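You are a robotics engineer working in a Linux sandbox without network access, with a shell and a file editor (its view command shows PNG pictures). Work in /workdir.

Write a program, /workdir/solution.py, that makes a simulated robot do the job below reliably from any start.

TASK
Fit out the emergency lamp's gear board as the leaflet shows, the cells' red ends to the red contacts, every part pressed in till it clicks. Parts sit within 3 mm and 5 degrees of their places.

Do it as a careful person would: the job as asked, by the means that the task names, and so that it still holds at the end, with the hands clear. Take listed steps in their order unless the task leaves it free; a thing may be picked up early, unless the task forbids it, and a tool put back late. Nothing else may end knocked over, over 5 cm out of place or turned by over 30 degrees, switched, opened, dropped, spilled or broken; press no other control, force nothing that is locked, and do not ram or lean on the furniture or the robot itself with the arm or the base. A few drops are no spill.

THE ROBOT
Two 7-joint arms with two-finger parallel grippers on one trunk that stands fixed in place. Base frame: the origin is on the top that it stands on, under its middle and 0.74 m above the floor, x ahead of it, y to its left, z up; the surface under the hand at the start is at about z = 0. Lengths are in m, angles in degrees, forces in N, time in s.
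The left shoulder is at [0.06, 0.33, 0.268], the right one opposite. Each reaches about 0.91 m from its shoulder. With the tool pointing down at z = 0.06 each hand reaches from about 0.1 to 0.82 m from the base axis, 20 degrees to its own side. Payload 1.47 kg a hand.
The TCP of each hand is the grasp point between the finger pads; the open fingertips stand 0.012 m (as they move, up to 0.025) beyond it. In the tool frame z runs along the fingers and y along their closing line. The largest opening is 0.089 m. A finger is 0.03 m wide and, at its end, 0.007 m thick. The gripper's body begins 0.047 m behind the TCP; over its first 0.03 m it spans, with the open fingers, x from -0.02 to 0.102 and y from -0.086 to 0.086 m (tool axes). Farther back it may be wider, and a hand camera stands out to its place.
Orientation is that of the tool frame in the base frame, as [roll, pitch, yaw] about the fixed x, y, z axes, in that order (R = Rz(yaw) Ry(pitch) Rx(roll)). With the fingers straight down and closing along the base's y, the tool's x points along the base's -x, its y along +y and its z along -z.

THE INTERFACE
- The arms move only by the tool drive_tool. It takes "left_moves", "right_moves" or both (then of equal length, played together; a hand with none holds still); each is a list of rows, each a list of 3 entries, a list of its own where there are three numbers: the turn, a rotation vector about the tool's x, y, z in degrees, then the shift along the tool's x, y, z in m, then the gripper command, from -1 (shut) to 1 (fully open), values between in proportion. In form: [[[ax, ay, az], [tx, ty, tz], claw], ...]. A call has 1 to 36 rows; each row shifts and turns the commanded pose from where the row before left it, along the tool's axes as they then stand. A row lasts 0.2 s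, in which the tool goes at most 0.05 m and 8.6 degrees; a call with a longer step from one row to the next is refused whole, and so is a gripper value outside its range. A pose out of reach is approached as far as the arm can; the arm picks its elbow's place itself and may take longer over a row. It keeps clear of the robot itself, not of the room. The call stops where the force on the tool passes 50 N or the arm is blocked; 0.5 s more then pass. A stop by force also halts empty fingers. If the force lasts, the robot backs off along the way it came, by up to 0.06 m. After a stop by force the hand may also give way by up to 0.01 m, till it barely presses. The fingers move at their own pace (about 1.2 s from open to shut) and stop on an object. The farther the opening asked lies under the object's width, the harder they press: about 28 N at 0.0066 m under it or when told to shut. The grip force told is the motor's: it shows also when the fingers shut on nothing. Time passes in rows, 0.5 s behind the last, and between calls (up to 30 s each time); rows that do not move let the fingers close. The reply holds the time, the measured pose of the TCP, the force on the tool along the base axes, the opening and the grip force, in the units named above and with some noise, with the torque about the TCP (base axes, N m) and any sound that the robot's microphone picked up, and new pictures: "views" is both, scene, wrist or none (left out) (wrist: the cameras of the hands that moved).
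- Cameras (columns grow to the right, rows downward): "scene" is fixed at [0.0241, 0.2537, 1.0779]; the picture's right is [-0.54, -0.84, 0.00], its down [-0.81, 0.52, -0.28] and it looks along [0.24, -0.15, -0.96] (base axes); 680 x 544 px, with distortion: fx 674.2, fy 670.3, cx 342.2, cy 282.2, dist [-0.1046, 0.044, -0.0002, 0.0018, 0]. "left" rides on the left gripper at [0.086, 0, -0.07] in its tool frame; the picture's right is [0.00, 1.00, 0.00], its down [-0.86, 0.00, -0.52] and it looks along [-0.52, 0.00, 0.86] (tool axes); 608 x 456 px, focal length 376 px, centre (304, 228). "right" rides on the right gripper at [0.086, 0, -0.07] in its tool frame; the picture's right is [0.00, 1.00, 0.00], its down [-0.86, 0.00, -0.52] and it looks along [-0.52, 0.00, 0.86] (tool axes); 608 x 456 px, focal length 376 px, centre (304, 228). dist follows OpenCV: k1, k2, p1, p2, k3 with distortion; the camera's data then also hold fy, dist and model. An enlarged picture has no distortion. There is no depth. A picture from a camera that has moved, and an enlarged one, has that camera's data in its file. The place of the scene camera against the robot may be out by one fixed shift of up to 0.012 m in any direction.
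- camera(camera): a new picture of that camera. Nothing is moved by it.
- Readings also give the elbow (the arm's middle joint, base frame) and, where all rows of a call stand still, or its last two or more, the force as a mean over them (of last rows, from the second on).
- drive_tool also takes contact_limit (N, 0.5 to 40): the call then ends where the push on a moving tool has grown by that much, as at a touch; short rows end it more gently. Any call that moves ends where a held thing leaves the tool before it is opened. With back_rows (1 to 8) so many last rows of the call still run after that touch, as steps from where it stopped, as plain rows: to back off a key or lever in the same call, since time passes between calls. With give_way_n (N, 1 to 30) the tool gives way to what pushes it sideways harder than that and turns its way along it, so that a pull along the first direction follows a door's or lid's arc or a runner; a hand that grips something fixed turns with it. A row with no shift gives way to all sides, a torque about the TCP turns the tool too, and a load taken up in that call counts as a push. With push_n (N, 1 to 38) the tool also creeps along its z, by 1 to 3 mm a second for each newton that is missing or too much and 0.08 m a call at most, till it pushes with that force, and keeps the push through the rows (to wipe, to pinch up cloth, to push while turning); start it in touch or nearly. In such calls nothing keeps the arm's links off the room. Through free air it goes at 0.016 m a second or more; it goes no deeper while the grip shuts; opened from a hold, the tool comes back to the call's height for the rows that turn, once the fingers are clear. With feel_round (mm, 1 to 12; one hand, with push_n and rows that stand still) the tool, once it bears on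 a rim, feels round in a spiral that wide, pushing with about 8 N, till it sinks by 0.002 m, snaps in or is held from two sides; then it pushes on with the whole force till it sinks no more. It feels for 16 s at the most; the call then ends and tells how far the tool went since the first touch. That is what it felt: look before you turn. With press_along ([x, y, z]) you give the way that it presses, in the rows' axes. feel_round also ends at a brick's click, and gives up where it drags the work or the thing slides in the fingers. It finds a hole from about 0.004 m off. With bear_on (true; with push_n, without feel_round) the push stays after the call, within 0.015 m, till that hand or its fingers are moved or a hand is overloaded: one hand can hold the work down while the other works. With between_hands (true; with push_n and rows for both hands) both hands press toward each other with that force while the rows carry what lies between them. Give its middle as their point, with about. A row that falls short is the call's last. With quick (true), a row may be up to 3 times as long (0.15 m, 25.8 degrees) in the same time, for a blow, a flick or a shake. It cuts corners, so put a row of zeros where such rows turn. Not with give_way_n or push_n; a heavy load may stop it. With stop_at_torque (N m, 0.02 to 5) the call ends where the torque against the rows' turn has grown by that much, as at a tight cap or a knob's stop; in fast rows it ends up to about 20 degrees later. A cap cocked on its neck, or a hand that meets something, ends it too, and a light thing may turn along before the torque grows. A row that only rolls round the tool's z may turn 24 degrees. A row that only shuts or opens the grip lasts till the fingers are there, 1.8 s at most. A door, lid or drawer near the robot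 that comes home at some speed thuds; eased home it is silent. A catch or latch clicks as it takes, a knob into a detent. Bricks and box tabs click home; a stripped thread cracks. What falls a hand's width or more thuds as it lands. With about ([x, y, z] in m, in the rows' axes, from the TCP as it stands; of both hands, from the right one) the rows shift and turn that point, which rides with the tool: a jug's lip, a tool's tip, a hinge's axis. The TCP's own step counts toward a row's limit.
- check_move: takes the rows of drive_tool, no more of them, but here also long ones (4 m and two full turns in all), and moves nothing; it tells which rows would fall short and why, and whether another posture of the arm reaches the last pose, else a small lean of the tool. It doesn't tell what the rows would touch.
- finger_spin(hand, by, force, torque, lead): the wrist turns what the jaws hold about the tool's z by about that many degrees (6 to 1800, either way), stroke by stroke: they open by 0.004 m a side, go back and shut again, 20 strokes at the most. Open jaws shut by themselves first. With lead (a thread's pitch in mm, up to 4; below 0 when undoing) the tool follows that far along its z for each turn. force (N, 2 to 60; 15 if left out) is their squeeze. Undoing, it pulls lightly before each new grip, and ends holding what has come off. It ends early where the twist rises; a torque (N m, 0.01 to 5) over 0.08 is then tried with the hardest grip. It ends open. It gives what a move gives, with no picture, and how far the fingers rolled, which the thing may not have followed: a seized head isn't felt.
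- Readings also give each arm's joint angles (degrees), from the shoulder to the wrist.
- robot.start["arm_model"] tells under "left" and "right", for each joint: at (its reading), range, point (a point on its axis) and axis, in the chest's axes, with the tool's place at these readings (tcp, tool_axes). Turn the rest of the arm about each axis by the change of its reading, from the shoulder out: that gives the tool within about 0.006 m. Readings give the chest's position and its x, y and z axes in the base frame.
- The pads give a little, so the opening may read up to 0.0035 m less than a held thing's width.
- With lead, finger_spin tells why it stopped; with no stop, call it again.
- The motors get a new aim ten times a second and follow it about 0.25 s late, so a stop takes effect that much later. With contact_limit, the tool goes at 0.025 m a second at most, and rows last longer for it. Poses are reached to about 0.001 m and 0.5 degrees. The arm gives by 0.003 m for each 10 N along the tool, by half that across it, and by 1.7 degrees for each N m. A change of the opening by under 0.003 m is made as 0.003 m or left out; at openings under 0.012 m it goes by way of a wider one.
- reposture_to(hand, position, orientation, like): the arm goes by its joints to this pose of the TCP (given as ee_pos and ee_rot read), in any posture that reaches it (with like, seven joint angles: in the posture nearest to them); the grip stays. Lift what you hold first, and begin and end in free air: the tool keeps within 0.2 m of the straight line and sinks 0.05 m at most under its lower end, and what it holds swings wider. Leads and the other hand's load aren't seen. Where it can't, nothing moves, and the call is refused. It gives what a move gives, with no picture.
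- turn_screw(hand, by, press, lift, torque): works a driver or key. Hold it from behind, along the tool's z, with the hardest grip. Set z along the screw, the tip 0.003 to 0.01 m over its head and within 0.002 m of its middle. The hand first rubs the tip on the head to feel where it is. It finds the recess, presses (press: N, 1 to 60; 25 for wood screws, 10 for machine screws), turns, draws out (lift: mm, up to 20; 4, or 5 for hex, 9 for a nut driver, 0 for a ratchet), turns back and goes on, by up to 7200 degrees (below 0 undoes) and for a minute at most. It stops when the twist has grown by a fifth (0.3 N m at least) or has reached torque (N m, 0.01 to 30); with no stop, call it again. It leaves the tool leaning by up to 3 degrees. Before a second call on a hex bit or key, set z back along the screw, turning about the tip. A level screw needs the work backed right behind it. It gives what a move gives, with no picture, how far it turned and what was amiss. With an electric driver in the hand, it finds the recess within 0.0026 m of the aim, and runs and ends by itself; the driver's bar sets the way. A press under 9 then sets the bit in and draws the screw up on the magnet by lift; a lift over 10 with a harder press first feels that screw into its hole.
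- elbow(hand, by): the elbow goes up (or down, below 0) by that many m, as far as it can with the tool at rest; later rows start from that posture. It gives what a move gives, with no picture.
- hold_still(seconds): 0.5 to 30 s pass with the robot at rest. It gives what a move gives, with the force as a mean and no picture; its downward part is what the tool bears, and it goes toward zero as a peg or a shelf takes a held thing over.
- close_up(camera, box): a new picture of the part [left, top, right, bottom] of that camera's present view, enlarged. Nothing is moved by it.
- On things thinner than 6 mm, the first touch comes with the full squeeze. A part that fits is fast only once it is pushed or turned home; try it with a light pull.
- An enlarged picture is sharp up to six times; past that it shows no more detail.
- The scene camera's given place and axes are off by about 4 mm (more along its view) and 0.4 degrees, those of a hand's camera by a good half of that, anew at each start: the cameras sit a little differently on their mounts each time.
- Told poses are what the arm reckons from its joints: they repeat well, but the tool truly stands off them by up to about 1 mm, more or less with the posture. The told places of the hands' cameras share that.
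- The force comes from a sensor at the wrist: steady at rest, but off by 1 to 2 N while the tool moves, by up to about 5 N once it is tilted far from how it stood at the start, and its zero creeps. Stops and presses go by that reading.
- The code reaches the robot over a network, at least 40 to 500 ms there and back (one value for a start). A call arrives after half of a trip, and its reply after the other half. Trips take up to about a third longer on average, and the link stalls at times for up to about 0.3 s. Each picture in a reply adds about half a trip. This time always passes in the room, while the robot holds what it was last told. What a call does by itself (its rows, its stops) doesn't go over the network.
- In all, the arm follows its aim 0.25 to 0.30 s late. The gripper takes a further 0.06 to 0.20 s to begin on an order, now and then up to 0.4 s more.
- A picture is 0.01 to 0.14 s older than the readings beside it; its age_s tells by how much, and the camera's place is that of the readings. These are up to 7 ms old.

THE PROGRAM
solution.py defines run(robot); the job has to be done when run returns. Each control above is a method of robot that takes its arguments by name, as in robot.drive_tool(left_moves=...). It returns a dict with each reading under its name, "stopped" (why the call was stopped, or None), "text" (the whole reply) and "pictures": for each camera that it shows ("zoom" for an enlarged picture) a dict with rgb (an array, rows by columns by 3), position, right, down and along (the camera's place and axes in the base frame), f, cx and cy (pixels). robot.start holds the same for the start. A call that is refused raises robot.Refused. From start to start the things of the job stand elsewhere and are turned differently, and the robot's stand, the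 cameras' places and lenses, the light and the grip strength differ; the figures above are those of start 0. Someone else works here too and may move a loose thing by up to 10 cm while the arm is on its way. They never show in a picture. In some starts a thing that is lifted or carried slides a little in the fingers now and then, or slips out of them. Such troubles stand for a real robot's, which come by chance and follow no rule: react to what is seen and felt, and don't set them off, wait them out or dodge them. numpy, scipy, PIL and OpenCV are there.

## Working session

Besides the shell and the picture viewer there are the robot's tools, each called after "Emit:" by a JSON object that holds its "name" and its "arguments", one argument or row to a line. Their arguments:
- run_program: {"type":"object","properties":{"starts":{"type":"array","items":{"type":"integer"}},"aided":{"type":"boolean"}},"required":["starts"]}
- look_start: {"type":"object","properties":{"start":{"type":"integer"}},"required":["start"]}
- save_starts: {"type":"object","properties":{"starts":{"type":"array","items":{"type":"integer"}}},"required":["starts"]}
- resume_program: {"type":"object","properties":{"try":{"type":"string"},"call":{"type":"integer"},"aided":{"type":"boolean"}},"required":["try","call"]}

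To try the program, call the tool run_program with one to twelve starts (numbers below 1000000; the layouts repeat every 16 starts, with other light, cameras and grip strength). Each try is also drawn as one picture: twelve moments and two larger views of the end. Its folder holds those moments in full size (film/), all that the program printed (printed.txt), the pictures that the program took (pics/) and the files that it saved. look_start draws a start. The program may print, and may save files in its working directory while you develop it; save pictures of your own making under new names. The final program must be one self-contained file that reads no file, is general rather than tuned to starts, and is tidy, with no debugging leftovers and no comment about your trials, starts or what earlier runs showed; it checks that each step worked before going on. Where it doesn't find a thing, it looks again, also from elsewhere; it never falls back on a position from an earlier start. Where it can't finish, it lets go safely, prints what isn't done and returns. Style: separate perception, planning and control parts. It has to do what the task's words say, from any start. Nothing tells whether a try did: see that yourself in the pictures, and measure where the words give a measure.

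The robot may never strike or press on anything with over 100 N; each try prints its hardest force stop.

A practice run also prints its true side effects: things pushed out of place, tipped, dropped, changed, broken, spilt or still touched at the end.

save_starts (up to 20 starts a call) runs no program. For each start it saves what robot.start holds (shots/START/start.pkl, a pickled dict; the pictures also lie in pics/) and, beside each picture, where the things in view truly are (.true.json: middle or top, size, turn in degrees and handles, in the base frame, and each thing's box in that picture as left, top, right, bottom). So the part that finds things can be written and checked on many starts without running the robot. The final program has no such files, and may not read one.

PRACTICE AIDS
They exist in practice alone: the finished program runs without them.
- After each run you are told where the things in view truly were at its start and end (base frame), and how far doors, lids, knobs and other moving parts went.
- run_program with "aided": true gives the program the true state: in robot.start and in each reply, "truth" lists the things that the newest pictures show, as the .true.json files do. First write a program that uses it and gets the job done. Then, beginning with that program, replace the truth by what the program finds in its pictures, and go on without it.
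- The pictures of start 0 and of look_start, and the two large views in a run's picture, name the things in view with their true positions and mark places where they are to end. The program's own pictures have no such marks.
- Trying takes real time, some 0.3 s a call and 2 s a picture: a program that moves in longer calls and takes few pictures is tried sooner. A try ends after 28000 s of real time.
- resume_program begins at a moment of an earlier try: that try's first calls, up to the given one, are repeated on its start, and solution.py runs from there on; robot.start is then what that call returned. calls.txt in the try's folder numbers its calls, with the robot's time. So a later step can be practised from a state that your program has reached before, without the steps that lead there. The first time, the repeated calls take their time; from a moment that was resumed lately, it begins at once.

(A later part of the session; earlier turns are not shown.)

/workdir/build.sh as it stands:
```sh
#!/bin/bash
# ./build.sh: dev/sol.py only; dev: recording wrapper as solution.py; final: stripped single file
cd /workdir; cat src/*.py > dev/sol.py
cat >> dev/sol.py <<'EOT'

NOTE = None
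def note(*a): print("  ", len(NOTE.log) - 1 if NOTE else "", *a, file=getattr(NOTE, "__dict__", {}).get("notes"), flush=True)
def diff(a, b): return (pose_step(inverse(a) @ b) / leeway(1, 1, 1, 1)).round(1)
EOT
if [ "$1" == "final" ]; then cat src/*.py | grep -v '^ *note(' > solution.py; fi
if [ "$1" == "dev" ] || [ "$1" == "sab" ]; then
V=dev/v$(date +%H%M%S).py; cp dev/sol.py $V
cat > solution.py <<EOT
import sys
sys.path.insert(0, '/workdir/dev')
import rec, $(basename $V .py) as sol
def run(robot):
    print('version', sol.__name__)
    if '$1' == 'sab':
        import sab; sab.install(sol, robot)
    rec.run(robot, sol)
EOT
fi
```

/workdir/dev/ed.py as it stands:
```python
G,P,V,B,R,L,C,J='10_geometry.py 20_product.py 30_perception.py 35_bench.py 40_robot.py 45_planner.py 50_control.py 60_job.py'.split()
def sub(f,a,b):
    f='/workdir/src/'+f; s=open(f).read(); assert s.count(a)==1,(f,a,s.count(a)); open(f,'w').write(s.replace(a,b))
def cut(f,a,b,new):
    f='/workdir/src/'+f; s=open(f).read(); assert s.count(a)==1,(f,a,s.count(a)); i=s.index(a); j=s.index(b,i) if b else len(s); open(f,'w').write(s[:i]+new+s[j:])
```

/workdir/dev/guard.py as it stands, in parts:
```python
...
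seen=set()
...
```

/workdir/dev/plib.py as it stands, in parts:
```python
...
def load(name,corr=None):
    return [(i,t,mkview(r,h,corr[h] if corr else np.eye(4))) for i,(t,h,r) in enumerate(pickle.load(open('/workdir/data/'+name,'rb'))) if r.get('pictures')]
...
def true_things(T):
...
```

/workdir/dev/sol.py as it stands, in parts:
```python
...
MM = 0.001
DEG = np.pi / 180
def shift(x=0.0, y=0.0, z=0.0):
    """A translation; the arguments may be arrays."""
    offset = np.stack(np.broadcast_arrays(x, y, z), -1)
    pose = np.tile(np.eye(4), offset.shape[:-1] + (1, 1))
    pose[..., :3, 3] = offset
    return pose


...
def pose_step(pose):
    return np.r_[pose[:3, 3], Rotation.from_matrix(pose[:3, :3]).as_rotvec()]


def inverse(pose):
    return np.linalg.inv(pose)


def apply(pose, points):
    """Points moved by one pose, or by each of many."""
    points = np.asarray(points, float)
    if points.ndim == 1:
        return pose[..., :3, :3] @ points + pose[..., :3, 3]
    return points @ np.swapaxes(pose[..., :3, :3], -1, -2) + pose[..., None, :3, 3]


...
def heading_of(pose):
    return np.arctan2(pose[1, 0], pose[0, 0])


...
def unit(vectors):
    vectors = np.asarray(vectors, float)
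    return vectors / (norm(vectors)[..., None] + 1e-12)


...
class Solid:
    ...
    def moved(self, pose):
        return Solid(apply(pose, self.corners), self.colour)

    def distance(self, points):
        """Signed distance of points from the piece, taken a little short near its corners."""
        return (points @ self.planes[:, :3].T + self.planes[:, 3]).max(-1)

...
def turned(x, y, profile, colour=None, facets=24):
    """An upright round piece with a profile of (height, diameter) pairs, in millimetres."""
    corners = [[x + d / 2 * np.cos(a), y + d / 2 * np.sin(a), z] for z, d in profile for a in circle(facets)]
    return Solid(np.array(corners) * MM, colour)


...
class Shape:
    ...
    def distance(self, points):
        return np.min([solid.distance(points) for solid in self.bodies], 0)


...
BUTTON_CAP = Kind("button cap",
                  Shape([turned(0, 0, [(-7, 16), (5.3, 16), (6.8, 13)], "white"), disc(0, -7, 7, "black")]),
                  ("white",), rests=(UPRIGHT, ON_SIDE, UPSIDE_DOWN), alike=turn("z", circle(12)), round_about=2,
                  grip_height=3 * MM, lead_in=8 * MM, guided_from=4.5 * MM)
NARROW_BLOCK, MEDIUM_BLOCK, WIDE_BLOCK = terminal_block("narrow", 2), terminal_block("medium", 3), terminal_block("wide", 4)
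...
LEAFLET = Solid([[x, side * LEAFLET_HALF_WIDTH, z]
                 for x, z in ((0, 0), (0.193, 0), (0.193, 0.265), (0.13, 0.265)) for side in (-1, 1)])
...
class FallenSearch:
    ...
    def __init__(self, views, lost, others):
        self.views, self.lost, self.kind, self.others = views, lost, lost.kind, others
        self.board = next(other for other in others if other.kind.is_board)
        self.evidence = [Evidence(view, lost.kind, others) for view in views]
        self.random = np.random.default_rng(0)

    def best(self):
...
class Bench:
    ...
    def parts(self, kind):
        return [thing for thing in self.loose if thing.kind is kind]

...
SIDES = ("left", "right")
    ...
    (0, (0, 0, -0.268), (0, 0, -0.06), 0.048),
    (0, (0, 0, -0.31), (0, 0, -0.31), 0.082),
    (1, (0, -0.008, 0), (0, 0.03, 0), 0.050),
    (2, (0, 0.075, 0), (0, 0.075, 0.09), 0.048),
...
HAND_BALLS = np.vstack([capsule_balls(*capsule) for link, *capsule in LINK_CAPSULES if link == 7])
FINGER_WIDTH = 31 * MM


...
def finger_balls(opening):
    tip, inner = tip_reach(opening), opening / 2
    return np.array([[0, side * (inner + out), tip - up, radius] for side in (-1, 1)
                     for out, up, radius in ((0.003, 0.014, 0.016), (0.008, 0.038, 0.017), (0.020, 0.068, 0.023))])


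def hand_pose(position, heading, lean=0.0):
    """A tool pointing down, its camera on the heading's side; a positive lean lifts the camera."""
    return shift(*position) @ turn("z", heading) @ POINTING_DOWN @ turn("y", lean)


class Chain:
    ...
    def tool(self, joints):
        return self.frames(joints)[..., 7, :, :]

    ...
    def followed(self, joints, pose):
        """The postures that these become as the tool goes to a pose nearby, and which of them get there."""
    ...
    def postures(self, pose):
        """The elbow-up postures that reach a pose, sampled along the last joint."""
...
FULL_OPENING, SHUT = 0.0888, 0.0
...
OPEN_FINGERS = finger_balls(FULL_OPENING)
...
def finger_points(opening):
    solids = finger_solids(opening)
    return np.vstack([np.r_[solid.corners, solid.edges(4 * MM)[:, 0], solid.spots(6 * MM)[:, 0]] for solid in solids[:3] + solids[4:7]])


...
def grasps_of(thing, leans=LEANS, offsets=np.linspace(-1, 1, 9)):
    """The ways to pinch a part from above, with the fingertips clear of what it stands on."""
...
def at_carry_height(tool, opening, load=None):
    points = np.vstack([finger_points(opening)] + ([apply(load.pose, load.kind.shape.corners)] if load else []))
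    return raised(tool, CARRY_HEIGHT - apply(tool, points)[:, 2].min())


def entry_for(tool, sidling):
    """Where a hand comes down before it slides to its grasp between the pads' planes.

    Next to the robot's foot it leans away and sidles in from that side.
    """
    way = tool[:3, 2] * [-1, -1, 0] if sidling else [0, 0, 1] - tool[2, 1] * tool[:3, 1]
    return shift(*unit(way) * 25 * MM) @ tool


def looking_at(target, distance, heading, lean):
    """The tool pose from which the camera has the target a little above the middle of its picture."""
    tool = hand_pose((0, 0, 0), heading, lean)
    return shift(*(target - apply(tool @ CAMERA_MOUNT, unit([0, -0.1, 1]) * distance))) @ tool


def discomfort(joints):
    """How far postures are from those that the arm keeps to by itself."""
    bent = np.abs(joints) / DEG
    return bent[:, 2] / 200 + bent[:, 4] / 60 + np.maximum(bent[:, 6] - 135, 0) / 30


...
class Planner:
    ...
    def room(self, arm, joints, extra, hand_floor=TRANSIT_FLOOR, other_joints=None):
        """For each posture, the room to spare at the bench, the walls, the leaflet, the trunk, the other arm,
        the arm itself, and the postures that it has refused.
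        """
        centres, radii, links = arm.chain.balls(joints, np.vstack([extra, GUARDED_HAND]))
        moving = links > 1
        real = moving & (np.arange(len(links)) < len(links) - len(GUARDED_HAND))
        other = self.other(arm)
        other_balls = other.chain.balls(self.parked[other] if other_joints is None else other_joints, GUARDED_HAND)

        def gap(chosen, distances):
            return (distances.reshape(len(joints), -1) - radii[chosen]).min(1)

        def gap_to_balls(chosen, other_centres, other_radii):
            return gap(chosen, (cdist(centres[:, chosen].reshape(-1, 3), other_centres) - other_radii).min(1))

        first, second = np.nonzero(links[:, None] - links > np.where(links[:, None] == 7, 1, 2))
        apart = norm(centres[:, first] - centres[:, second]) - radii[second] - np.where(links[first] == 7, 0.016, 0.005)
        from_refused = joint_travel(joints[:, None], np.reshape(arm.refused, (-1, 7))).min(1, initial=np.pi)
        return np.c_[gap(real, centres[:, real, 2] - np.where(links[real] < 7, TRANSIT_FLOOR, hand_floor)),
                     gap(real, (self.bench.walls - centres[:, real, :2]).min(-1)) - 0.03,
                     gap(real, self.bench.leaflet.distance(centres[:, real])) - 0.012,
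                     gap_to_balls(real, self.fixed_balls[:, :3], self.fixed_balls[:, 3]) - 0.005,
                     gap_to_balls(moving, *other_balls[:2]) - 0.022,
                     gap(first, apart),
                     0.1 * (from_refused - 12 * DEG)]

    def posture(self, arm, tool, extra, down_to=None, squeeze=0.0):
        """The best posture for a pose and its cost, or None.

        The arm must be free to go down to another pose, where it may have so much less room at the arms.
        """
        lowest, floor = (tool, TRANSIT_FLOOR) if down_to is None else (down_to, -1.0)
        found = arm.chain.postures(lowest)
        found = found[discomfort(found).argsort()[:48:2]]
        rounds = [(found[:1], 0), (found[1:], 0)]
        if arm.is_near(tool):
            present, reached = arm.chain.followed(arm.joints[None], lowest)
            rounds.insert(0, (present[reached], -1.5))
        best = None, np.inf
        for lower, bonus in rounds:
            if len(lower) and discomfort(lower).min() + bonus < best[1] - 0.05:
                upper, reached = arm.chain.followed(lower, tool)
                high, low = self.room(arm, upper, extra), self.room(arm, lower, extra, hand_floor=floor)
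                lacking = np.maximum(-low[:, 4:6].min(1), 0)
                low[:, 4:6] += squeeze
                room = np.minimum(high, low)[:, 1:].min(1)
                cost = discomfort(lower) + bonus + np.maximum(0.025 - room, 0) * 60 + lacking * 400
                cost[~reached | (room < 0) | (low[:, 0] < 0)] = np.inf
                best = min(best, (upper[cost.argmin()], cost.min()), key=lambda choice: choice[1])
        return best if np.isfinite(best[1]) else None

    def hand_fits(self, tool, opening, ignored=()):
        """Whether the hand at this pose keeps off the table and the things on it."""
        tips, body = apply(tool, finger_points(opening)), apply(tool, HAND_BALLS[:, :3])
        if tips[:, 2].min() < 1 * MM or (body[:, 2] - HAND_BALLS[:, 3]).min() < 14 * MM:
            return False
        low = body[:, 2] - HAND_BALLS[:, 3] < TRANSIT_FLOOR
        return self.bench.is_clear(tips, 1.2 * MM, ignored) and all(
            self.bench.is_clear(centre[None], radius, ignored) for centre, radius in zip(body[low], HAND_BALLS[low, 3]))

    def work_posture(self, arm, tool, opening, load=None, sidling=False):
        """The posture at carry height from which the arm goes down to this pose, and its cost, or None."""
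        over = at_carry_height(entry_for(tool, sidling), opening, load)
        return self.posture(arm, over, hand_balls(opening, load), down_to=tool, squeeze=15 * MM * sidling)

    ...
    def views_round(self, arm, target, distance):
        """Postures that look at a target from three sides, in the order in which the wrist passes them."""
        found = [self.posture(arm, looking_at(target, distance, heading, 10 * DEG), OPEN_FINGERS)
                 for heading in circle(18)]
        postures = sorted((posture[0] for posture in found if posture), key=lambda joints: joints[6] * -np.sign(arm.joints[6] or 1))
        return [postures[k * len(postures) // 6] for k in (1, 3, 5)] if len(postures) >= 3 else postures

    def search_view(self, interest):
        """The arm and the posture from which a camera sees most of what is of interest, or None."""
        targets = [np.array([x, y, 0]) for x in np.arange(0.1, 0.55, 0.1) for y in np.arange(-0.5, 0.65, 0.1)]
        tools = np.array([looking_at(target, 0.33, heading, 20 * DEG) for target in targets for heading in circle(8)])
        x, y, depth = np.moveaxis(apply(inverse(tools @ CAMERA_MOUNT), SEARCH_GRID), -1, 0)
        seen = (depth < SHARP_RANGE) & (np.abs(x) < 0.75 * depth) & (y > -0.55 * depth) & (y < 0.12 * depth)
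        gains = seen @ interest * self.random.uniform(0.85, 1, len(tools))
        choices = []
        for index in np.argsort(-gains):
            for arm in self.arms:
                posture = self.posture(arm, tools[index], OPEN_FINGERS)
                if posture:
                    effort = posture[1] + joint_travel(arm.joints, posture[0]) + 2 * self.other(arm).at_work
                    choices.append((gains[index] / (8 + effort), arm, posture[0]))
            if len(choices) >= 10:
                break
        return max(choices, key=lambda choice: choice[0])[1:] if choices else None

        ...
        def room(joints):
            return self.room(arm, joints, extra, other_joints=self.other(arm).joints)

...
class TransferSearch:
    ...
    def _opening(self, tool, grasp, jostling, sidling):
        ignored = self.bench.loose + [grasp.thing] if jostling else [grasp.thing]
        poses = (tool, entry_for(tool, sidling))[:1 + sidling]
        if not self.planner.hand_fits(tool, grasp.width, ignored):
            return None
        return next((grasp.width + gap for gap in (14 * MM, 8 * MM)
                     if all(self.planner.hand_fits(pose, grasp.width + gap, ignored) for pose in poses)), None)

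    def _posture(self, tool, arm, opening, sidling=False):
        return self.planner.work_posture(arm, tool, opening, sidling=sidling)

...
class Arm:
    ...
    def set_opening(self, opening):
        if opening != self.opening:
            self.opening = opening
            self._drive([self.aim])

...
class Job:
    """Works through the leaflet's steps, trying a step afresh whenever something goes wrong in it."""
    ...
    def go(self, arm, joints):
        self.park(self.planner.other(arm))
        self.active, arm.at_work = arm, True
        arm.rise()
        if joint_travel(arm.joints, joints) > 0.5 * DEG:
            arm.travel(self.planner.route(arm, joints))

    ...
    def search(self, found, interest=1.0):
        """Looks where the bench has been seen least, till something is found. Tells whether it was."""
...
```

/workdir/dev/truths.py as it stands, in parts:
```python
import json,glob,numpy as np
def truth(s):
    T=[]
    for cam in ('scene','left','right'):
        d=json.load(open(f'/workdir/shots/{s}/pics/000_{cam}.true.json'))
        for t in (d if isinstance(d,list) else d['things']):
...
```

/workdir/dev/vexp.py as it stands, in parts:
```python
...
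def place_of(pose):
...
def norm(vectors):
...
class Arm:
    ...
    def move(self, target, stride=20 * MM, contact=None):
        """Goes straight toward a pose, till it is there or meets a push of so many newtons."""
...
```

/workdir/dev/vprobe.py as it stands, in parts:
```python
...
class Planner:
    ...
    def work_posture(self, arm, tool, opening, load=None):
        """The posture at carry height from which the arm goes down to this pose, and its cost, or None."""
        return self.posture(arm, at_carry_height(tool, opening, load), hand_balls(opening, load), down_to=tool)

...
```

```bash
cd /workdir && cp dev/sol.py dev/vexp.py && cat > solution.py <<'EOF'
import sys,re,pickle
sys.path.insert(0, '/workdir/dev')
import vexp as S, numpy as np
from vexp import *
def run(robot):
    S.note=lambda *a: None
    job=Job(robot); P=job.planner; b=job.bench; b.walls[:]=0.7,0.6
    foot=np.array([0.06,0.33,0]); out=[]
    def pose(az,rel,lean,r,z): return hand_pose(foot+[r*MM*np.cos(az*DEG),r*MM*np.sin(az*DEG),z*MM],(az+rel)*DEG,lean*DEG)
    first=True
    for side,az,rel,lean in ((0,-11,0,-30),(0,-11,180,60),(0,-11,180,45),(0,-51,180,60),(0,-51,0,-30),(1,-51,180,60),(1,-11,180,60),(1,-11,0,-30)):
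        arm=job.arms[side]
        p=P.posture(arm,pose(az,rel,lean,135,100),OPEN_FINGERS,down_to=pose(az,rel,lean,104,30),squeeze=0.02)
        if not p: print('none',side,az,rel,lean); continue
        try: job.go(arm,p[0])
        except Setback as e: print(side,az,rel,lean,e); continue
        for op in ((0.03,0.0888,0.016) if side==0 and az==-11 and lean!=45 else (0.03,)):
            arm.set_opening(op); s=f'{arm.side} {az} {lean} op {op} {(arm.joints/DEG).round().astype(int)}'
            for z in (20,24,28,32,36,40,50,70,95):
                poses=[pose(az,rel,lean,135,z),pose(az,rel,lean,60,z)]
                steps=[pose_step(inverse(a)@c) for a,c in zip([arm.aim,*poses],poses)]
                t=robot.check_move(**{arm.side+'_moves':[[(x[3:]/DEG).tolist(),x[:3].tolist(),2*op/0.0888-1] for x in steps]})
                if first: print({k:v for k,v in t.items() if k!='pictures' and 'left_' not in k and 'right_' not in k}); first=False
                m=re.search(r'row (\d): ([^;]*); short by ([\d.]+)',t['text'])
                s+=f" {z}:{60+round(float(m.group(3))*1000) if m.group(1)=='2' else 'X'}{m.group(2)[-1]}" if m else ' -'
            print(s)
EOF
```

```text
(no output)
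```

Emit:
{"name": "run_program", "arguments": {
  "starts": [12],
  "aided": true
}}

```text
start 12: the program ran to its end; ended at 86 s after 136 calls; force stops 0; side effects: none; picture: runs/029_start12/film.png
truly, at the start (base frame, m): gear board middle [0.204, -0.056, 0.022], turned 64.0 degrees; charger module middle [0.373, -0.394, 0.019], turned -83.0 degrees; plug-in relay middle [0.36, -0.28, 0.019], turned -83.0 degrees; plug-in relay middle [0.307, -0.427, 0.019], turned -85.0 degrees; mains fuse middle [0.293, -0.294, 0.016], turned -81.0 degrees; battery fuse middle [0.234, -0.373, 0.016], turned -87.0 degrees; medium terminal block middle [0.299, -0.361, 0.015], turned -88.0 degrees; wide terminal block middle [0.224, -0.302, 0.015], turned -78.0 degrees; battery cell middle [0.41, -0.001, 0.009], turned -177.0 degrees; battery cell middle [0.388, -0.105, 0.009], turned -175.0 degrees; battery cell middle [0.359, 0.027, 0.009], turned -23.0 degrees; cell clamp bar middle [0.357, 0.364, 0.005], turned -9.0 degrees; test button cap middle [0.118, 0.259, 0.007], turned 3.0 degrees; component tray middle [0.299, -0.357, 0.006], turned -83.0 degrees; leaflet middle [0.579, -0.128, 0.133], turned -92.0 degrees; cell rack middle [0.323, 0.149, 0.005], turned -92.0 degrees
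truly, at the end (base frame, m): gear board middle [0.204, -0.056, 0.022], turned 64.0 degrees; mains fuse middle [0.293, -0.294, 0.016], turned -81.0 degrees; battery fuse middle [0.234, -0.373, 0.016], turned -87.0 degrees; medium terminal block middle [0.299, -0.361, 0.015], turned -88.0 degrees; wide terminal block middle [0.224, -0.302, 0.015], turned -78.0 degrees; battery cell middle [0.41, -0.001, 0.009], turned -177.0 degrees; battery cell middle [0.388, -0.105, 0.009], turned -175.0 degrees; battery cell middle [0.359, 0.027, 0.009], turned -23.0 degrees; cell clamp bar middle [0.357, 0.364, 0.005], turned -9.0 degrees; test button cap middle [0.118, 0.259, 0.007], turned 3.0 degrees; cell rack middle [0.323, 0.149, 0.005], turned -92.0 degrees
al block', 'centre': [0.299, -0.361, 0.015], 'size': [0.024, 0.016, 0.022], 'yaw': -88.0, 'tilt': 0, 'foot_top_z': [0.004, 0.026]}, {'name': 'wide terminal block', 'centre': [0.224, -0.302, 0.015], 'size': [0.032, 0.016, 0.022], 'yaw': -78.0, 'tilt': 0, 'foot_top_z': [0.004, 0.026]}, {'name': 'battery cell', 'centre': [0.41, -0.001, 0.009], 'size': [0.065, 0.018, 0.018], 'yaw': -177.0, 'tilt': 2, 'foot_top_z': [0.0, 0.018]}, {'name': 'battery cell', 'centre': [0.388, -0.105, 0.009], 'size': [0.065, 0.018, 0.018], 'yaw': -175.0, 'tilt': 0, 'foot_top_z': [0.0, 0.018]}, {'name': 'battery cell', 'centre': [0.359, 0.027, 0.009], 'size': [0.065, 0.018, 0.018], 'yaw': -23.0, 'tilt': 180, 'foot_top_z': [0.0, 0.018]}, {'name': 'cell clamp bar', 'centre': [0.357, 0.364, 0.005], 'size': [0.016, 0.128, 0.009], 'yaw': -9.0, 'tilt': 0, 'foot_top_z': [0.0, 0.009]}, {'name': 'test button cap', 'centre': [0.118, 0.259, 0.007], 'size': [0.016, 0.016, 0.014], 'yaw': 3.0, 'tilt': 0, 'foot_top_z': [0.0, 0.014]}, {'name': 'cell rack', 'centre':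 [0.323, 0.149, 0.005], 'size': [0.09, 0.15, 0.01], 'yaw': -92.0, 'tilt': 0, 'foot_top_z': [0.0, 0.01]}]}
left -11 -30 op 0.03 [ 10 -29   1 166   0  73   0] 20:93y 24:95y 28:98y 32:100y 36:102y 40:105y 50:109y 70:109y 95:109y
left -11 -30 op 0.0888 [ 10 -29   1 166   0  73   0] 20:80y 24:82y 28:85y 32:87y 36:89y 40:89y 50:89y 70:89y 95:85y
left -11 -30 op 0.016 [ 10 -29   1 166   0  73   0] 20:94y 24:96y 28:99y 32:101y 36:103y 40:106y 50:110y 70:110y 95:110y
left -11 60 op 0.03 [-82 -65  96 142  33 107 131] 20:92y 24:99y 28:105y 32:112y 36:113y 40:113y 50:113y 70:113y 95:108y
left -11 60 op 0.0888 [-82 -65  96 142  33 107 131] 20:78y 24:85y 28:88y 32:88y 36:88y 40:88y 50:88y 70:88y 95:107y
left -11 60 op 0.016 [-82 -65  96 142  33 107 131] 20:92y 24:99y 28:106y 32:113y 36:114y 40:114y 50:114y 70:114y 95:109y
0 -11 180 45 the left arm refused a move
left -51 60 op 0.03 [133  35 -79 145  20  94 153] 20:86y 24:93y 28:100y 32:107y 36:108y 40:108y 50:108y 70:108y 95:103y
left -51 -30 op 0.03 [ 50 -29   1 166   0  73  -1] 20:88y 24:91y 28:93y 32:95y 36:98y 40:100y 50:105y 70:105y 95:105y
right -51 60 op 0.03 [ -1  65  72 132   0   4 -84] 20:87y 24:94y 28:101y 32:107y 36:107y 40:107y 50:107y 70:107y 95:103y
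right -11 60 op 0.03 [  33   74   56   61    4   76 -105] 20:92y 24:99y 28:106y 32:112y 36:112y 40:112y 50:112y 70:112y 95:108y
right -11 -30 op 0.03 [47 52 34 73  3 65 80] 20:93y 24:95y 28:98y 32:100y 36:102y 40:105y 50:108y 70:108y 95:108y
```

```bash
cd /workdir && cat > solution.py <<'EOF'
import sys,re,pickle
sys.path.insert(0, '/workdir/dev')
import vexp as S, numpy as np
from vexp import *
def run(robot):
    S.note=lambda *a: None
    job=Job(robot); P=job.planner; b=job.bench; b.walls[:]=0.7,0.6
    foot=np.array([0.06,0.33,0]); out=[]
    def pose(az,rel,lean,r,z): return hand_pose(foot+[r*MM*np.cos(az*DEG),r*MM*np.sin(az*DEG),z*MM],(az+rel)*DEG,lean*DEG)
    def st(arm): return f"r {norm((place_of(arm.pose)-foot)[:2])/MM:.1f} z {arm.pose[2,3]/MM:.1f} w {arm.width} F {arm.force} q {(arm.joints/DEG).round().astype(int)}"
    for side,az,rel,lean,r in ((0,-11,0,-30,92),(0,-11,0,-15,0),(0,-11,0,-22,0),(0,-11,180,60,100),(1,-11,0,-30,92),(1,-11,0,-15,0),(1,-11,180,45,0),(1,-11,180,30,0)):
        arm=job.arms[side]
        p=P.posture(arm,pose(az,rel,lean,135,100),OPEN_FINGERS,down_to=pose(az,rel,lean,114,30),squeeze=0.03)
        if not p: print('none',side,az,rel,lean); continue
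        try: job.go(arm,p[0])
        except Setback as e: print(side,az,rel,lean,e); continue
        for op in (0.06,0.0888):
            arm.set_opening(op); s=f'{arm.side} {az} {lean} op {op} {(arm.joints/DEG).round().astype(int)}'
            for z in (28,32,40,70,95):
                poses=[pose(az,rel,lean,135,z),pose(az,rel,lean,60,z)]
                steps=[pose_step(inverse(a)@c) for a,c in zip([arm.aim,*poses],poses)]
                t=robot.check_move(**{arm.side+'_moves':[[(x[3:]/DEG).tolist(),x[:3].tolist(),2*op/0.0888-1] for x in steps]})
                m=re.search(r'row (\d): ([^;]*); short by ([\d.]+)',t['text'])
                s+=f" {z}:{60+round(float(m.group(3))*1000) if m.group(1)=='2' else 'X'}{m.group(2)[-1]}" if m else ' -'
            print(s)
        if r:
            z=32 if lean<0 else 29
            try:
                arm.move(pose(az,rel,lean,r+25,z),0.01,contact=5); arm.move(pose(az,rel,lean,r,z),0.005,contact=5); print(' in',st(arm))
                arm.set_opening(0.016); print(' shut',st(arm))
                arm.move(pose(az,rel,lean,r+25,z+3)); print(' out',st(arm))
            except Setback as e: print(e,st(arm)); arm.set_opening(0.0888)
            arm.move(pose(az,rel,lean,135,100))
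EOF
```

```text
(no output)
```

Emit:
{"name": "run_program", "arguments": {
  "starts": [12],
  "aided": true
}}

```text
start 12: the program ran to its end; ended at 66 s after 69 calls; force stops 0; side effects: none; picture: runs/030_start12/film.png
truly, at the start (base frame, m): gear board middle [0.204, -0.056, 0.022], turned 64.0 degrees; charger module middle [0.373, -0.394, 0.019], turned -83.0 degrees; plug-in relay middle [0.36, -0.28, 0.019], turned -83.0 degrees; plug-in relay middle [0.307, -0.427, 0.019], turned -85.0 degrees; mains fuse middle [0.293, -0.294, 0.016], turned -81.0 degrees; battery fuse middle [0.234, -0.373, 0.016], turned -87.0 degrees; medium terminal block middle [0.299, -0.361, 0.015], turned -88.0 degrees; wide terminal block middle [0.224, -0.302, 0.015], turned -78.0 degrees; battery cell middle [0.41, -0.001, 0.009], turned -177.0 degrees; battery cell middle [0.388, -0.105, 0.009], turned -175.0 degrees; battery cell middle [0.359, 0.027, 0.009], turned -23.0 degrees; cell clamp bar middle [0.357, 0.364, 0.005], turned -9.0 degrees; test button cap middle [0.118, 0.259, 0.007], turned 3.0 degrees; component tray middle [0.299, -0.357, 0.006], turned -83.0 degrees; leaflet middle [0.579, -0.128, 0.133], turned -92.0 degrees; cell rack middle [0.323, 0.149, 0.005], turned -92.0 degrees
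truly, at the end (base frame, m): gear board middle [0.204, -0.056, 0.022], turned 64.0 degrees; plug-in relay middle [0.36, -0.28, 0.019], turned -83.0 degrees; mains fuse middle [0.293, -0.294, 0.016], turned -81.0 degrees; medium terminal block middle [0.299, -0.361, 0.015], turned -88.0 degrees; wide terminal block middle [0.224, -0.302, 0.015], turned -78.0 degrees; battery cell middle [0.41, -0.001, 0.009], turned -177.0 degrees; battery cell middle [0.388, -0.105, 0.009], turned -175.0 degrees; battery cell middle [0.359, 0.027, 0.009], turned -23.0 degrees; cell clamp bar middle [0.357, 0.364, 0.005], turned -9.0 degrees; test button cap middle [0.118, 0.259, 0.007], turned 3.0 degrees; cell rack middle [0.323, 0.149, 0.005], turned -92.0 degrees
left -11 -30 op 0.06 [ 11 -30   0 167   0  73   0] 28:93y 32:95y 40:100y 70:102y 95:102y
left -11 -30 op 0.0888 [ 11 -30   0 167   0  73   0] 28:85y 32:87y 40:89y 70:89y 95:85y
 in r 92.1 z 31.8 w 0.0888 F [ 1.1 -0.2  0.1] q [ 11 -24   0 178   0  56   0]
 shut r 94.5 z 31.9 w 0.0165 F [ 5.9  3.8 -0.9] q [ 10 -24   0 178   0  56   0]
 out r 116.6 z 34.3 w 0.0155 F [ 1.3 -0.3  0.3] q [ 11 -18   1 173   0  55   0]
none 0 -11 0 -15
none 0 -11 0 -22
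none 0 -11 180 60
right -11 -30 op 0.06 [47 52 34 73  3 65 80] 28:93y 32:95y 40:100y 70:101y 95:101y
right -11 -30 op 0.0888 [47 52 34 73  3 65 80] 28:83y 32:86y 40:88y 70:88y 95:83y
 in r 92.7 z 31.5 w 0.0888 F [-0.8  2.1  1.3] q [51 57 33 77  3 56 81]
 shut r 94.5 z 31.8 w 0.0165 F [1.6 3.7 1. ] q [51 57 33 76  3 56 81]
 out r 116.7 z 34.5 w 0.0155 F [-1.   2.1  1.6] q [49 57 32 75  3 58 79]
right -11 -15 op 0.06 [55 47 27 76 -4 62 88] 28:105y 32:105y 40:105y 70:104y 95:101m
right -11 -15 op 0.0888 [55 47 27 76 -4 62 88] 28:105y 32:105y 40:105y 70:104y 95:101m
right -11 45 op 0.06 [  37   64   49   68    1   70 -102] 28:94y 32:99y 40:104y 70:104y 95:101y
right -11 45 op 0.0888 [  37   64   49   68    1   70 -102] 28:94y 32:94y 40:94y 70:90m 95:88m
none 1 -11 180 30
```

```bash
cd /workdir/dev && cat > _e.py <<'EOF'
from ed import *
sub(R,"    (0, (0, 0, -0.31), (0, 0, -0.31), 0.082),\n","    (0, (0.014, 0, -0.233), (0.014, 0, -0.178), 0.059),\n")
sub(R,"FINGER_WIDTH = 31 * MM\n","FOOT_COLLAR = turned(14, 0, [(36, 131), (85, 131)], facets=48)  # the widest part of an arm's foot\nFINGER_WIDTH = 31 * MM\n")
sub(P,"grip_height=3 * MM, lead_in=8 * MM","grip_height=2.5 * MM, lead_in=8 * MM")
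sub(L,"        self.random = np.random.default_rng(0)\n","        self.collars = [FOOT_COLLAR.moved(shift(*arm.chain.shoulder[:2])) for arm in arms]\n        self.random = np.random.default_rng(0)\n")
sub(L,'''    def hand_fits(self, tool, opening, ignored=()):
        """Whether the hand at this pose keeps off the table and the things on it."""
''','''    def hand_fits(self, tool, opening, ignored=(), foot_gap=6.5 * MM):
        """Whether the hand at this pose keeps off the table, the things on it and the arms' feet."""
''')
sub(L,'''            return False
        low = body''','''            return False
        if min(collar.distance(tips).min() for collar in self.collars) < foot_gap:
            return False
        low = body''')
cut(L,"        poses = (tool, entry_for(tool, sidling))","    def _posture(self",'''        poses = (tool, entry_for(tool, sidling))[:1 + sidling]
        if not self.planner.hand_fits(tool, grasp.width, ignored, foot_gap=1.5 * MM):
            return None
        openings = [FULL_OPENING] if sidling else [grasp.width + 14 * MM, grasp.width + 8 * MM]
        return next((opening for opening in openings
                     if all(self.planner.hand_fits(pose, opening, ignored) for pose in poses)), None)

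''')
sub(L,"    Next to the robot's foot it leans away and sidles in from that side.","    Next to an arm's foot it leans away and sidles in from that side, its fingers wide open round the foot.")
sub(L,"squeeze=15 * MM * sidling","squeeze=10 * MM * sidling")
EOF
python _e.py; cd ..; ./build.sh; cd dev; python guard.py >/dev/null; cat > g10.py <<'EOF'
from plib import *
class R:
    def __init__(s,n): s.start=pickle.load(open(f'/workdir/shots/{n}/start.pkl','rb'))
job=Job(R(4)); P=job.planner; b=job.bench; b.walls[:]=0.7,0.6
ok,bad,start=pickle.load(open('/workdir/data/guard.pkl','rb'))
A=dict(zip(SIDES,job.arms)); seen=set()
for x in bad:
    key=(x[0],tuple((x[3]/3).round(0)))
    if key in seen or 'start28' in x[0] and x[1]>400 or 'start20' in x[0] and x[1]>370: continue
    seen.add(key); a=A[x[2]]
    r=P.room(a,x[3][None]*DEG,finger_balls(0.03),hand_floor=-1,other_joints=x[4]*DEG)[0]
    if r[3:6].min()>-0.002: print(x[0],x[1],x[2],x[3].round(0).astype(int),(a.chain.tool(x[3]*DEG)[:3,3]*1000).round(),(r[3:6]*1000).round(),x[5][:60])
rs=[]
for x in ok[::7]:
    a=A[x[2]]; rs.append(P.room(a,x[3][None]*DEG,finger_balls(x[6]),hand_floor=-1,other_joints=x[4]*DEG)[0][3:6])
print(np.percentile(np.array(rs)*1000,[0,0.1,0.5,2,10],axis=0))
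EOF
python g10.py; python t8.py 4 12 | grep -A2 "button" | cut -c1-200
```

```text
026_start2 157 right [ 94  42 -17  64  -1  60  38] [182. 382. 233.] [104.   2.  59.] refused it found no way there; nothing moved
026_start8 425 left [-58 -78  13 166  -7  87  80] [118. 482. 233.] [  9. 235.   7.] refused it found no way there; nothing moved
027_start7 188 right [ 94  42 -17  64  -1  60  38] [182. 382. 233.] [104.   2.  59.] refused it found no way there; nothing moved
027_start7 189 right [ 84  41   0  64 -14  61  44] [182. 382. 233.] [127.   2.  59.] refused it found no way there; nothing moved
027_start7 191 right [ 73  42  18  63 -28  63  50] [182. 382. 233.] [151.   2.  59.] refused it found no way there; nothing moved
027_start7 193 right [110  49 -48  63  26  63  26] [182. 382. 233.] [56.  2. 60.] refused it found no way there; nothing moved
027_start7 195 right [116  56 -64  62  42  67  20] [182. 382. 233.] [26.  2. 60.] refused it found no way there; nothing moved
027_start7 201 left [ -18 -107    9  173    0   97   26] [182. 382. 233.] [156. 373.   9.] refused it found no way there; nothing moved
027_start7 202 left [   0 -105    3  172  -11   99   42] [182. 382. 233.] [175. 391.   7.] refused it found no way there; nothing moved
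027_start7 210 right [ 53  57  67  60 -68  79  62] [182. 382. 233.] [168.   2.  59.] refused it found no way there; nothing moved
[[ -0.5833 -31.87    -5.1762]
 [ -0.4946 -26.0015   7.2475]
 [  0.1362 -12.9511  18.0903]
 [ 15.6208   9.1983  37.489 ]
 [ 81.2958  64.1292  59.1749]]
start 4 1.5 [0.73 0.54] True gear board     [342.2  59.9   0.8] yaw -88.3 tilt 0.4 trust 0.74 [('cell', np.float64(0.95)), ('cell', np.float64(0.92)), ('relay', np.float64(0.9)), ('button', np.float64
  park left 1 0.01
  park right 1 0.01
--
   button cap right seat False lean  -15 gcost 4.6 cost 8.6 op 73 t 3.7 0.0 routes 1 2 [58 42 22 86  0 52 98] [ 65  17   2 116   1  62   6] SIDLE [158. 308.  31.] 0.1
      staged [0.225 0.075 0.007]
   button cap right seat True lean    0 gcost 1.3 cost 0.2 op 14 t 0.4 0.0 routes 1 1 [ 66   6   2 134   0  40   8] [ 42   1   4 140   0  39  15] SIDLE [225.  75.  28.] 0.304
   medium ter right seat True lean    0 gcost 0.5 cost 1.2 op 14 t 0.1 0.0 routes 1 1 [ 21 -38   1 174   1  44 -52] [ 57   9   2 130   0  41 -32] SIDLE [ 275. -244.   39.] 0.613
   wide termi right seat True lean    0 gcost 0.5 cost 1.1 op 14 t 0.1 0.0 routes 1 1 [ 45 -37   1 173   1  44 -38] [ 54   2   1 139   0  39 -36] SIDLE [ 223. -163.   39.] 0.519
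--
   button cap right seat True lean  -30 gcost 4.6 cost 6.5 op 73 t 3.1 0.1 routes 2 2 [ 31  31  49 125   2  14 126] [ 33  22  26 113   3  74  24] SIDLE [119. 257.  32.] 0.094
   medium ter right seat True lean    0 gcost 0.5 cost 1.4 op 14 t 0.1 0.0 routes 1 1 [ -8 -35   1 172   1  43  80] [ 52 -16   2 158   1  38 -10] SIDLE [ 299. -361.   39.] 0.731
   wide termi left  seat True lean    0 gcost 2.5 cost 3.6 op 14 t 0.5 0.0 routes 1 1 [75 44  1 76 -1 60 88] [ 62   2  -1 139   0  39  34] SIDLE [ 224. -302.   39.] 0.653
```

```bash
cd /workdir/dev && cat > g11.py <<'EOF'
from plib import *
import glob,re,collections,sol
class R:
    def __init__(s,n): s.start=pickle.load(open(f'/workdir/shots/{n}/start.pkl','rb'))
job=Job(R(12)); P=job.planner; b=job.bench; b.walls[:]=0.7,0.6; A=dict(zip(SIDES,job.arms))
tab=collections.defaultdict(list); foot=np.array([0.06,0.33])
for f in sorted(glob.glob('/workdir/runs/02[45]_start12/probe.pkl')):
    for side,j,oj,a,c,t in pickle.load(open(f,'rb')):
        m=re.search(r'row (\d): ([^;]*); short by ([\d.]+)',t)
        if not m or m.group(1)!='2' or m.group(2)[-1] not in 'ym': continue
        az=np.degrees(np.arctan2(*(a[:2,3]-foot)[::-1]))
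        if round(az)==-61: continue
        lean=np.degrees(np.arcsin(a[2,0])); hd=np.degrees(np.arctan2(a[1,0],a[0,0]))
        lim=shift(*unit(place_of(a)-place_of(c))*float(m.group(3)))@c; arm=A[side]; q=np.array(j)[None]
        if np.abs(q).max()>7: q=q*DEG; oj=np.array(oj)*DEG
        for p in (a,lim): q,ok=arm.chain.followed(q,p)
        q,ok=arm.chain.followed(q,lim)
        r=P.room(arm,q,finger_balls(0.03),hand_floor=-1,other_joints=np.array(oj))[0]
        tab[(side,round(lean),m.group(2)[-1])].append(r[3:6].min()*1000)
for k,v in sorted(tab.items()): print(k,len(v),np.percentile(v,[0,25,50,75,100]).round())
EOF
python g11.py
```

```text
('left', -30, 'y') 47 [-27. -15. -10.  -0.   3.]
('left', -15, 'y') 21 [-9. -4. -2.  1.  9.]
('left', 0, 'y') 1 [-5. -5. -5. -5. -5.]
('left', 15, 'y') 6 [-19.  -8.  -5.  -5.  -3.]
('left', 30, 'y') 45 [-27. -20. -15. -11.  -5.]
('left', 45, 'y') 19 [-23.  -5.  -2.   1.   4.]
('left', 60, 'y') 16 [-14. -11.  -4.   0.   2.]
('right', -30, 'm') 8 [-12. -10.  -7.  -1.   0.]
('right', -30, 'y') 46 [-34. -22. -15.  -7.  -3.]
('right', -15, 'm') 11 [-15. -13. -12.  -9.  -1.]
('right', -15, 'y') 13 [-20. -13. -10.  -8.  -6.]
('right', 0, 'm') 40 [-32. -20. -18. -16.  -4.]
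('right', 0, 'y') 8 [-32. -31. -30. -29. -19.]
('right', 15, 'm') 3 [-18. -16. -15. -14. -12.]
('right', 15, 'y') 9 [-32. -29. -19. -17. -13.]
('right', 30, 'm') 20 [-27. -17. -15.   0.   9.]
('right', 30, 'y') 22 [-33. -28. -27. -22. -14.]
('right', 45, 'm') 3 [-21. -19. -17. -17. -17.]
('right', 45, 'y') 17 [-29. -20.  -7.  -7.  -4.]
('right', 60, 'm') 1 [-15. -15. -15. -15. -15.]
('right', 60, 'y') 15 [-18. -16.  -8.  -6.  -4.]
```

```bash
cd /workdir/dev && cat > _e.py <<'EOF'
from ed import *
sub(R,"(0.014, 0, -0.233), (0.014, 0, -0.178), 0.059)","(0.014, 0, -0.22), (0.014, 0, -0.15), 0.055)")
sub(R,"(1, (0, -0.008, 0), (0, 0.03, 0), 0.050)","(1, (0, -0.008, 0), (0, 0.03, 0), 0.058)")
sub(L,"np.where(links[first] == 7, 0.016, 0.005)","np.where(links[first] == 7, 0.022, 0.005)")
cut(L,"    def posture(self, arm, tool, extra","        lowest, floor =",'''    def posture(self, arm, tool, extra, down_to=None, spare=0.0):
        """The best posture for a pose, with so much room to spare, and its cost; or None.

        The arm must be free to go down from there to another pose.
        """
''')
cut(L,"                lacking = np.maximum","                best = min(best,",'''                room = np.minimum(high, low)[:, 1:].min(1)
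                cost = discomfort(lower) + bonus + np.maximum(0.025 - room, 0) * 60
                cost[~reached | (room < spare) | (low[:, 0] < 0)] = np.inf
''')
sub(L,"down_to=tool, squeeze=10 * MM * sidling)","down_to=tool)")
sub(L,"looking_at(target, distance, heading, 10 * DEG), OPEN_FINGERS)","looking_at(target, distance, heading, 10 * DEG), OPEN_FINGERS, spare=8 * MM)")
sub(L,"self.posture(arm, tools[index], OPEN_FINGERS)","self.posture(arm, tools[index], OPEN_FINGERS, spare=8 * MM)")
EOF
python _e.py; cd ..; ./build.sh; cd dev; python g11.py; python g10.py;  python t8.py 4 12 | grep -A1 "button cap" | cut -c1-200
```

```text
('left', -30, 'y') 47 [-32. -20.  -8.  -2.  -0.]
('left', -15, 'y') 21 [-11.  -8.  -4.  -2.   6.]
('left', 0, 'y') 1 [-11. -11. -11. -11. -11.]
('left', 15, 'y') 6 [-25. -21. -18. -13.  -9.]
('left', 30, 'y') 45 [-33. -28. -24. -17. -11.]
('left', 45, 'y') 19 [-36. -11.  -5.  -3.   0.]
('left', 60, 'y') 16 [-16. -10.  -6.  -3.  -2.]
('right', -30, 'm') 8 [-12. -10.  -6.  -3.   1.]
('right', -30, 'y') 46 [-33. -22.  -9.  -3.  -0.]
('right', -15, 'm') 11 [-15. -13. -12.  -4.  -1.]
('right', -15, 'y') 13 [-14. -10.  -7.  -5.   2.]
('right', 0, 'm') 40 [-28. -20. -18. -16.  -4.]
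('right', 0, 'y') 8 [-28. -26. -26. -26. -25.]
('right', 15, 'm') 3 [-18. -16. -15. -14. -12.]
('right', 15, 'y') 9 [-32. -29. -27. -21. -20.]
('right', 30, 'm') 20 [-22. -17. -15.  -0.   7.]
('right', 30, 'y') 22 [-38. -33. -30. -25. -10.]
('right', 45, 'm') 3 [-21. -19. -17. -17. -17.]
('right', 45, 'y') 17 [-36. -23.  -7.  -5.  -2.]
('right', 60, 'm') 1 [-15. -15. -15. -15. -15.]
('right', 60, 'y') 15 [-11. -10.  -5.  -3.  -2.]
[[ -0.5833 -33.5728 -17.0969]
 [ -0.4946 -26.8848   3.4226]
 [  0.1362 -19.9044   5.3099]
 [ 15.6208   7.8427  23.7518]
 [ 81.2958  63.9129  53.1727]]
   NONE button cap [array([0.146, 0.313, 0.007])] 1.7
   medium ter left  seat True lean    0 gcost 0.5 cost 1.4 op 14 t 0.1 0.0 routes 1 1 [ 70  36  -1  90   1  54 -38] [ 40  -7   9 150   2  37 -42] SIDLE [ 275. -244.   39.] 0.613
--
   button cap right seat True lean  -30 gcost 4.6 cost 6.8 op 73 t 3.2 0.1 routes 2 2 [ 31  31  49 125   2  14 126] [ 33  22  26 113   3  74  24] SIDLE [119. 257.  32.] 0.094
   medium ter right seat True lean    0 gcost 0.5 cost 1.4 op 14 t 0.1 0.0 routes 1 1 [ -8 -35   1 172   1  43  80] [ 52 -16   2 158   1  38 -10] SIDLE [ 299. -361.   39.] 0.731
```

```bash
cd /workdir/dev && cat > g7.py <<'EOF'
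from plib import *
from truths import truth
class R:
    def __init__(s,n): s.start=pickle.load(open(f'/workdir/shots/{n}/start.pkl','rb'))
for n in (4,12):
    job=Job(R(n)); P=job.planner; b=job.bench; b.walls[:]=0.7,0.6
    L=[t for t in truth(n) if t['name']=='leaflet'][0]; b.leaflet=LEAFLET.moved(shift(*L['centre'][:2])@shift(-0.0965))
    T=true_things(truth(n)); b.board=[t for t in T if t.kind.is_board][0]; b.loose=[t for t in T if not t.kind.is_board]
    cap=b.parts(BUTTON_CAP)[0]; res=[]
    for g in grasps_of(cap):
        gap=P.collars[0].distance(apply(g.pose,finger_points(g.width))).min()
        gap2=P.collars[0].distance(apply(g.pose,finger_points(FULL_OPENING))).min()
        if gap<0 or gap2<3*MM: continue
        for a in job.arms:
            q=a.chain.postures(g.pose)
            if not len(q): continue
            up,ok=a.chain.followed(q,at_carry_height(entry_for(g.pose,True),FULL_OPENING))
            lo=P.room(a,q,OPEN_FINGERS,hand_floor=-1); hi=P.room(a,up,OPEN_FINGERS)
            r=np.minimum(lo,hi)[:,1:6].min(1)-1*~ok-1*(lo[:,0]<0); k=r.argmax()
            res.append((r[k],a.side,g.lean/DEG,g.cost,heading_of(g.pose)/DEG,(place_of(g.pose)*1000).round(),(q[k]/DEG).round(),(lo[k,3:6]*1000).round(),(hi[k,3:6]*1000).round(),round(gap*1000,1),round(gap2*1000,1)))
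    print(n)
    for r in sorted(res,key=lambda r:-r[0])[:14]: print('  ',round(r[0]*1000),r[1],round(r[2]),round(r[3],1),round(r[4]),*r[5:])
EOF
python g7.py
```

```text
4
   -1 right 60 6.6 156 [160. 307.  29.] [  28.   72.   53.   84.   12.   48. -108.] [188.  -1.  54.] [192.  26.  54.] 1.8 10.6
   -1 left 60 6.6 156 [160. 307.  29.] [102.  56. -68. 149.  37.  89. 136.] [ 79. 210.  -1.] [ 83. 232.  26.] 1.8 10.6
   -1 right -15 4.6 -24 [158. 308.  31.] [100.  51. -33.  83.  48.  58.  74.] [68. -1. 54.] [87. 23. 54.] 4.4 10.1
   -2 left 60 6.6 -174 [161. 315.  29.] [ 91.  92. -75. 145.  54. 120. 120.] [ 69. 178.  -2.] [ 88. 182.  21.] 1.3 4.1
   -4 left 60 6.1 156 [157. 308.  29.] [108.  72. -71. 148.  45.  99. 126.] [ 19. 175.  -4.] [ 26. 183.  23.] 1.0 7.7
   -4 right 60 6.1 156 [157. 308.  29.] [  39.   63.   37.   83.   35.   53. -120.] [178.  -4.  53.] [184.  23.  53.] 1.0 7.7
   -4 right -15 4.3 -24 [155. 309.  31.] [ 46.  56.  43.  84. -25.  49. 114.] [173.  -4.  57.] [179.  20.  57.] 1.9 7.4
   -5 right -15 4.6 6 [159. 314.  31.] [ 59.  57.  28.  70. -11.  62.  76.] [165.  -5.  54.] [167.  18.  54.] 2.9 4.5
   -31 right 0 2.5 -24 [158. 308.  28.] [ 45.  65.  57.  77. -56.  67. 132.] [170. -31.  59.] [173. -30.  59.] 4.7 11.1
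   -32 right 45 6.6 156 [156. 308.  31.] [  58.   51.   15.   85.   44.   53. -118.] [170. -32.  53.] [175.  10.  53.] 0.9 5.8
   -32 left 45 6.6 156 [156. 308.  31.] [119.  45. -85. 162.  39.  77. 140.] [ 80. 271. -32.] [ 80. 288.  10.] 0.9 5.8
   -32 right 0 2.5 6 [159. 314.  28.] [ 69.  51.  17.  78. -16.  54.  84.] [156. -32.  54.] [162. -28.  54.] 2.5 4.6
   -34 right 0 2.2 -24 [155. 309.  28.] [ 75.  48.   9.  80.  -8.  52. 110.] [140. -34.  57.] [148. -33.  57.] 1.4 8.2
   -79 right 15 4.6 -174 [159. 314.  31.] [ 104.   65.  -49.   66.   59.   78. -134.] [ 37. -79.  53.] [ 59. -39.  53.] 2.9 4.5
12
   9 right -30 5.0 -57 [121. 254.  32.] [ 70.  31.  13. 117.  53.  17.  88.] [120.   9.  55.] [131.  29.  55.] 6.4 16.7
   9 left -30 5.0 -57 [121. 254.  32.] [ 24. -27.  38. 176.  18.  58. -16.] [135. 302.   9.] [131. 289.  31.] 6.4 16.7
   9 left 60 6.6 123 [126. 246.  29.] [135.  55. -68. 148.  37.  89. 138.] [ 25. 185.   9.] [ 47. 191.  41.] 5.9 25.6
   9 right 60 6.6 123 [126. 246.  29.] [   9.   75.   69.  127.   29.  -11. -114.] [73.  9. 53.] [109.  12.  54.] 5.9 25.6
   7 right -30 4.6 -57 [119. 257.  32.] [ 75.  31.   8. 116.  57.  18.  86.] [118.   7.  54.] [133.  26.  55.] 3.9 13.9
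   7 left -30 4.6 -57 [119. 257.  32.] [ 22. -29.  42. 177.  21.  59. -18.] [137. 304.   7.] [133. 291.  28.] 3.9 13.9
   6 left 60 6.1 123 [124. 249.  29.] [133.  49. -66. 149.  34.  86. 142.] [ 49. 194.   6.] [ 75. 205.  38.] 5.6 22.9
   6 right 60 6.1 123 [124. 249.  29.] [ 10.  75.  64. 129.   1. -11. -88.] [84.  6. 55.] [110.  10.  55.] 5.6 22.9
   4 right -30 4.5 -57 [118. 259.  32.] [ 77.  32.   7. 115.  57.  19.  86.] [117.   4.  54.] [135.  24.  55.] 2.2 11.1
   4 left -30 4.5 -57 [118. 259.  32.] [ 49. -24.   7. 178.   2.  56.  -4.] [139. 306.   4.] [135. 293.  25.] 2.2 11.1
   3 right 60 6.7 123 [123. 252.  29.] [ 11.  74.  64. 128.  -1. -11. -86.] [83.  3. 55.] [112.   8.  55.] 3.7 20.1
   3 left 60 6.7 123 [123. 252.  29.] [122.  34. -59. 151.  23.  78. 154.] [106. 223.   3.] [112. 238.  34.] 3.7 20.1
   -1 left 60 6.6 93 [119. 244.  29.] [  -2.   48.   67.  150.  -42.   92. -148.] [ 46. 181.  -1.] [ 74. 141.   2.] 3.7 5.0
   -3 right 60 6.6 153 [131. 252.  29.] [  29.   55.   44.  104.   39.   42. -126.] [138.  -3.  53.] [147.  20.  53.] 3.7 3.1
```

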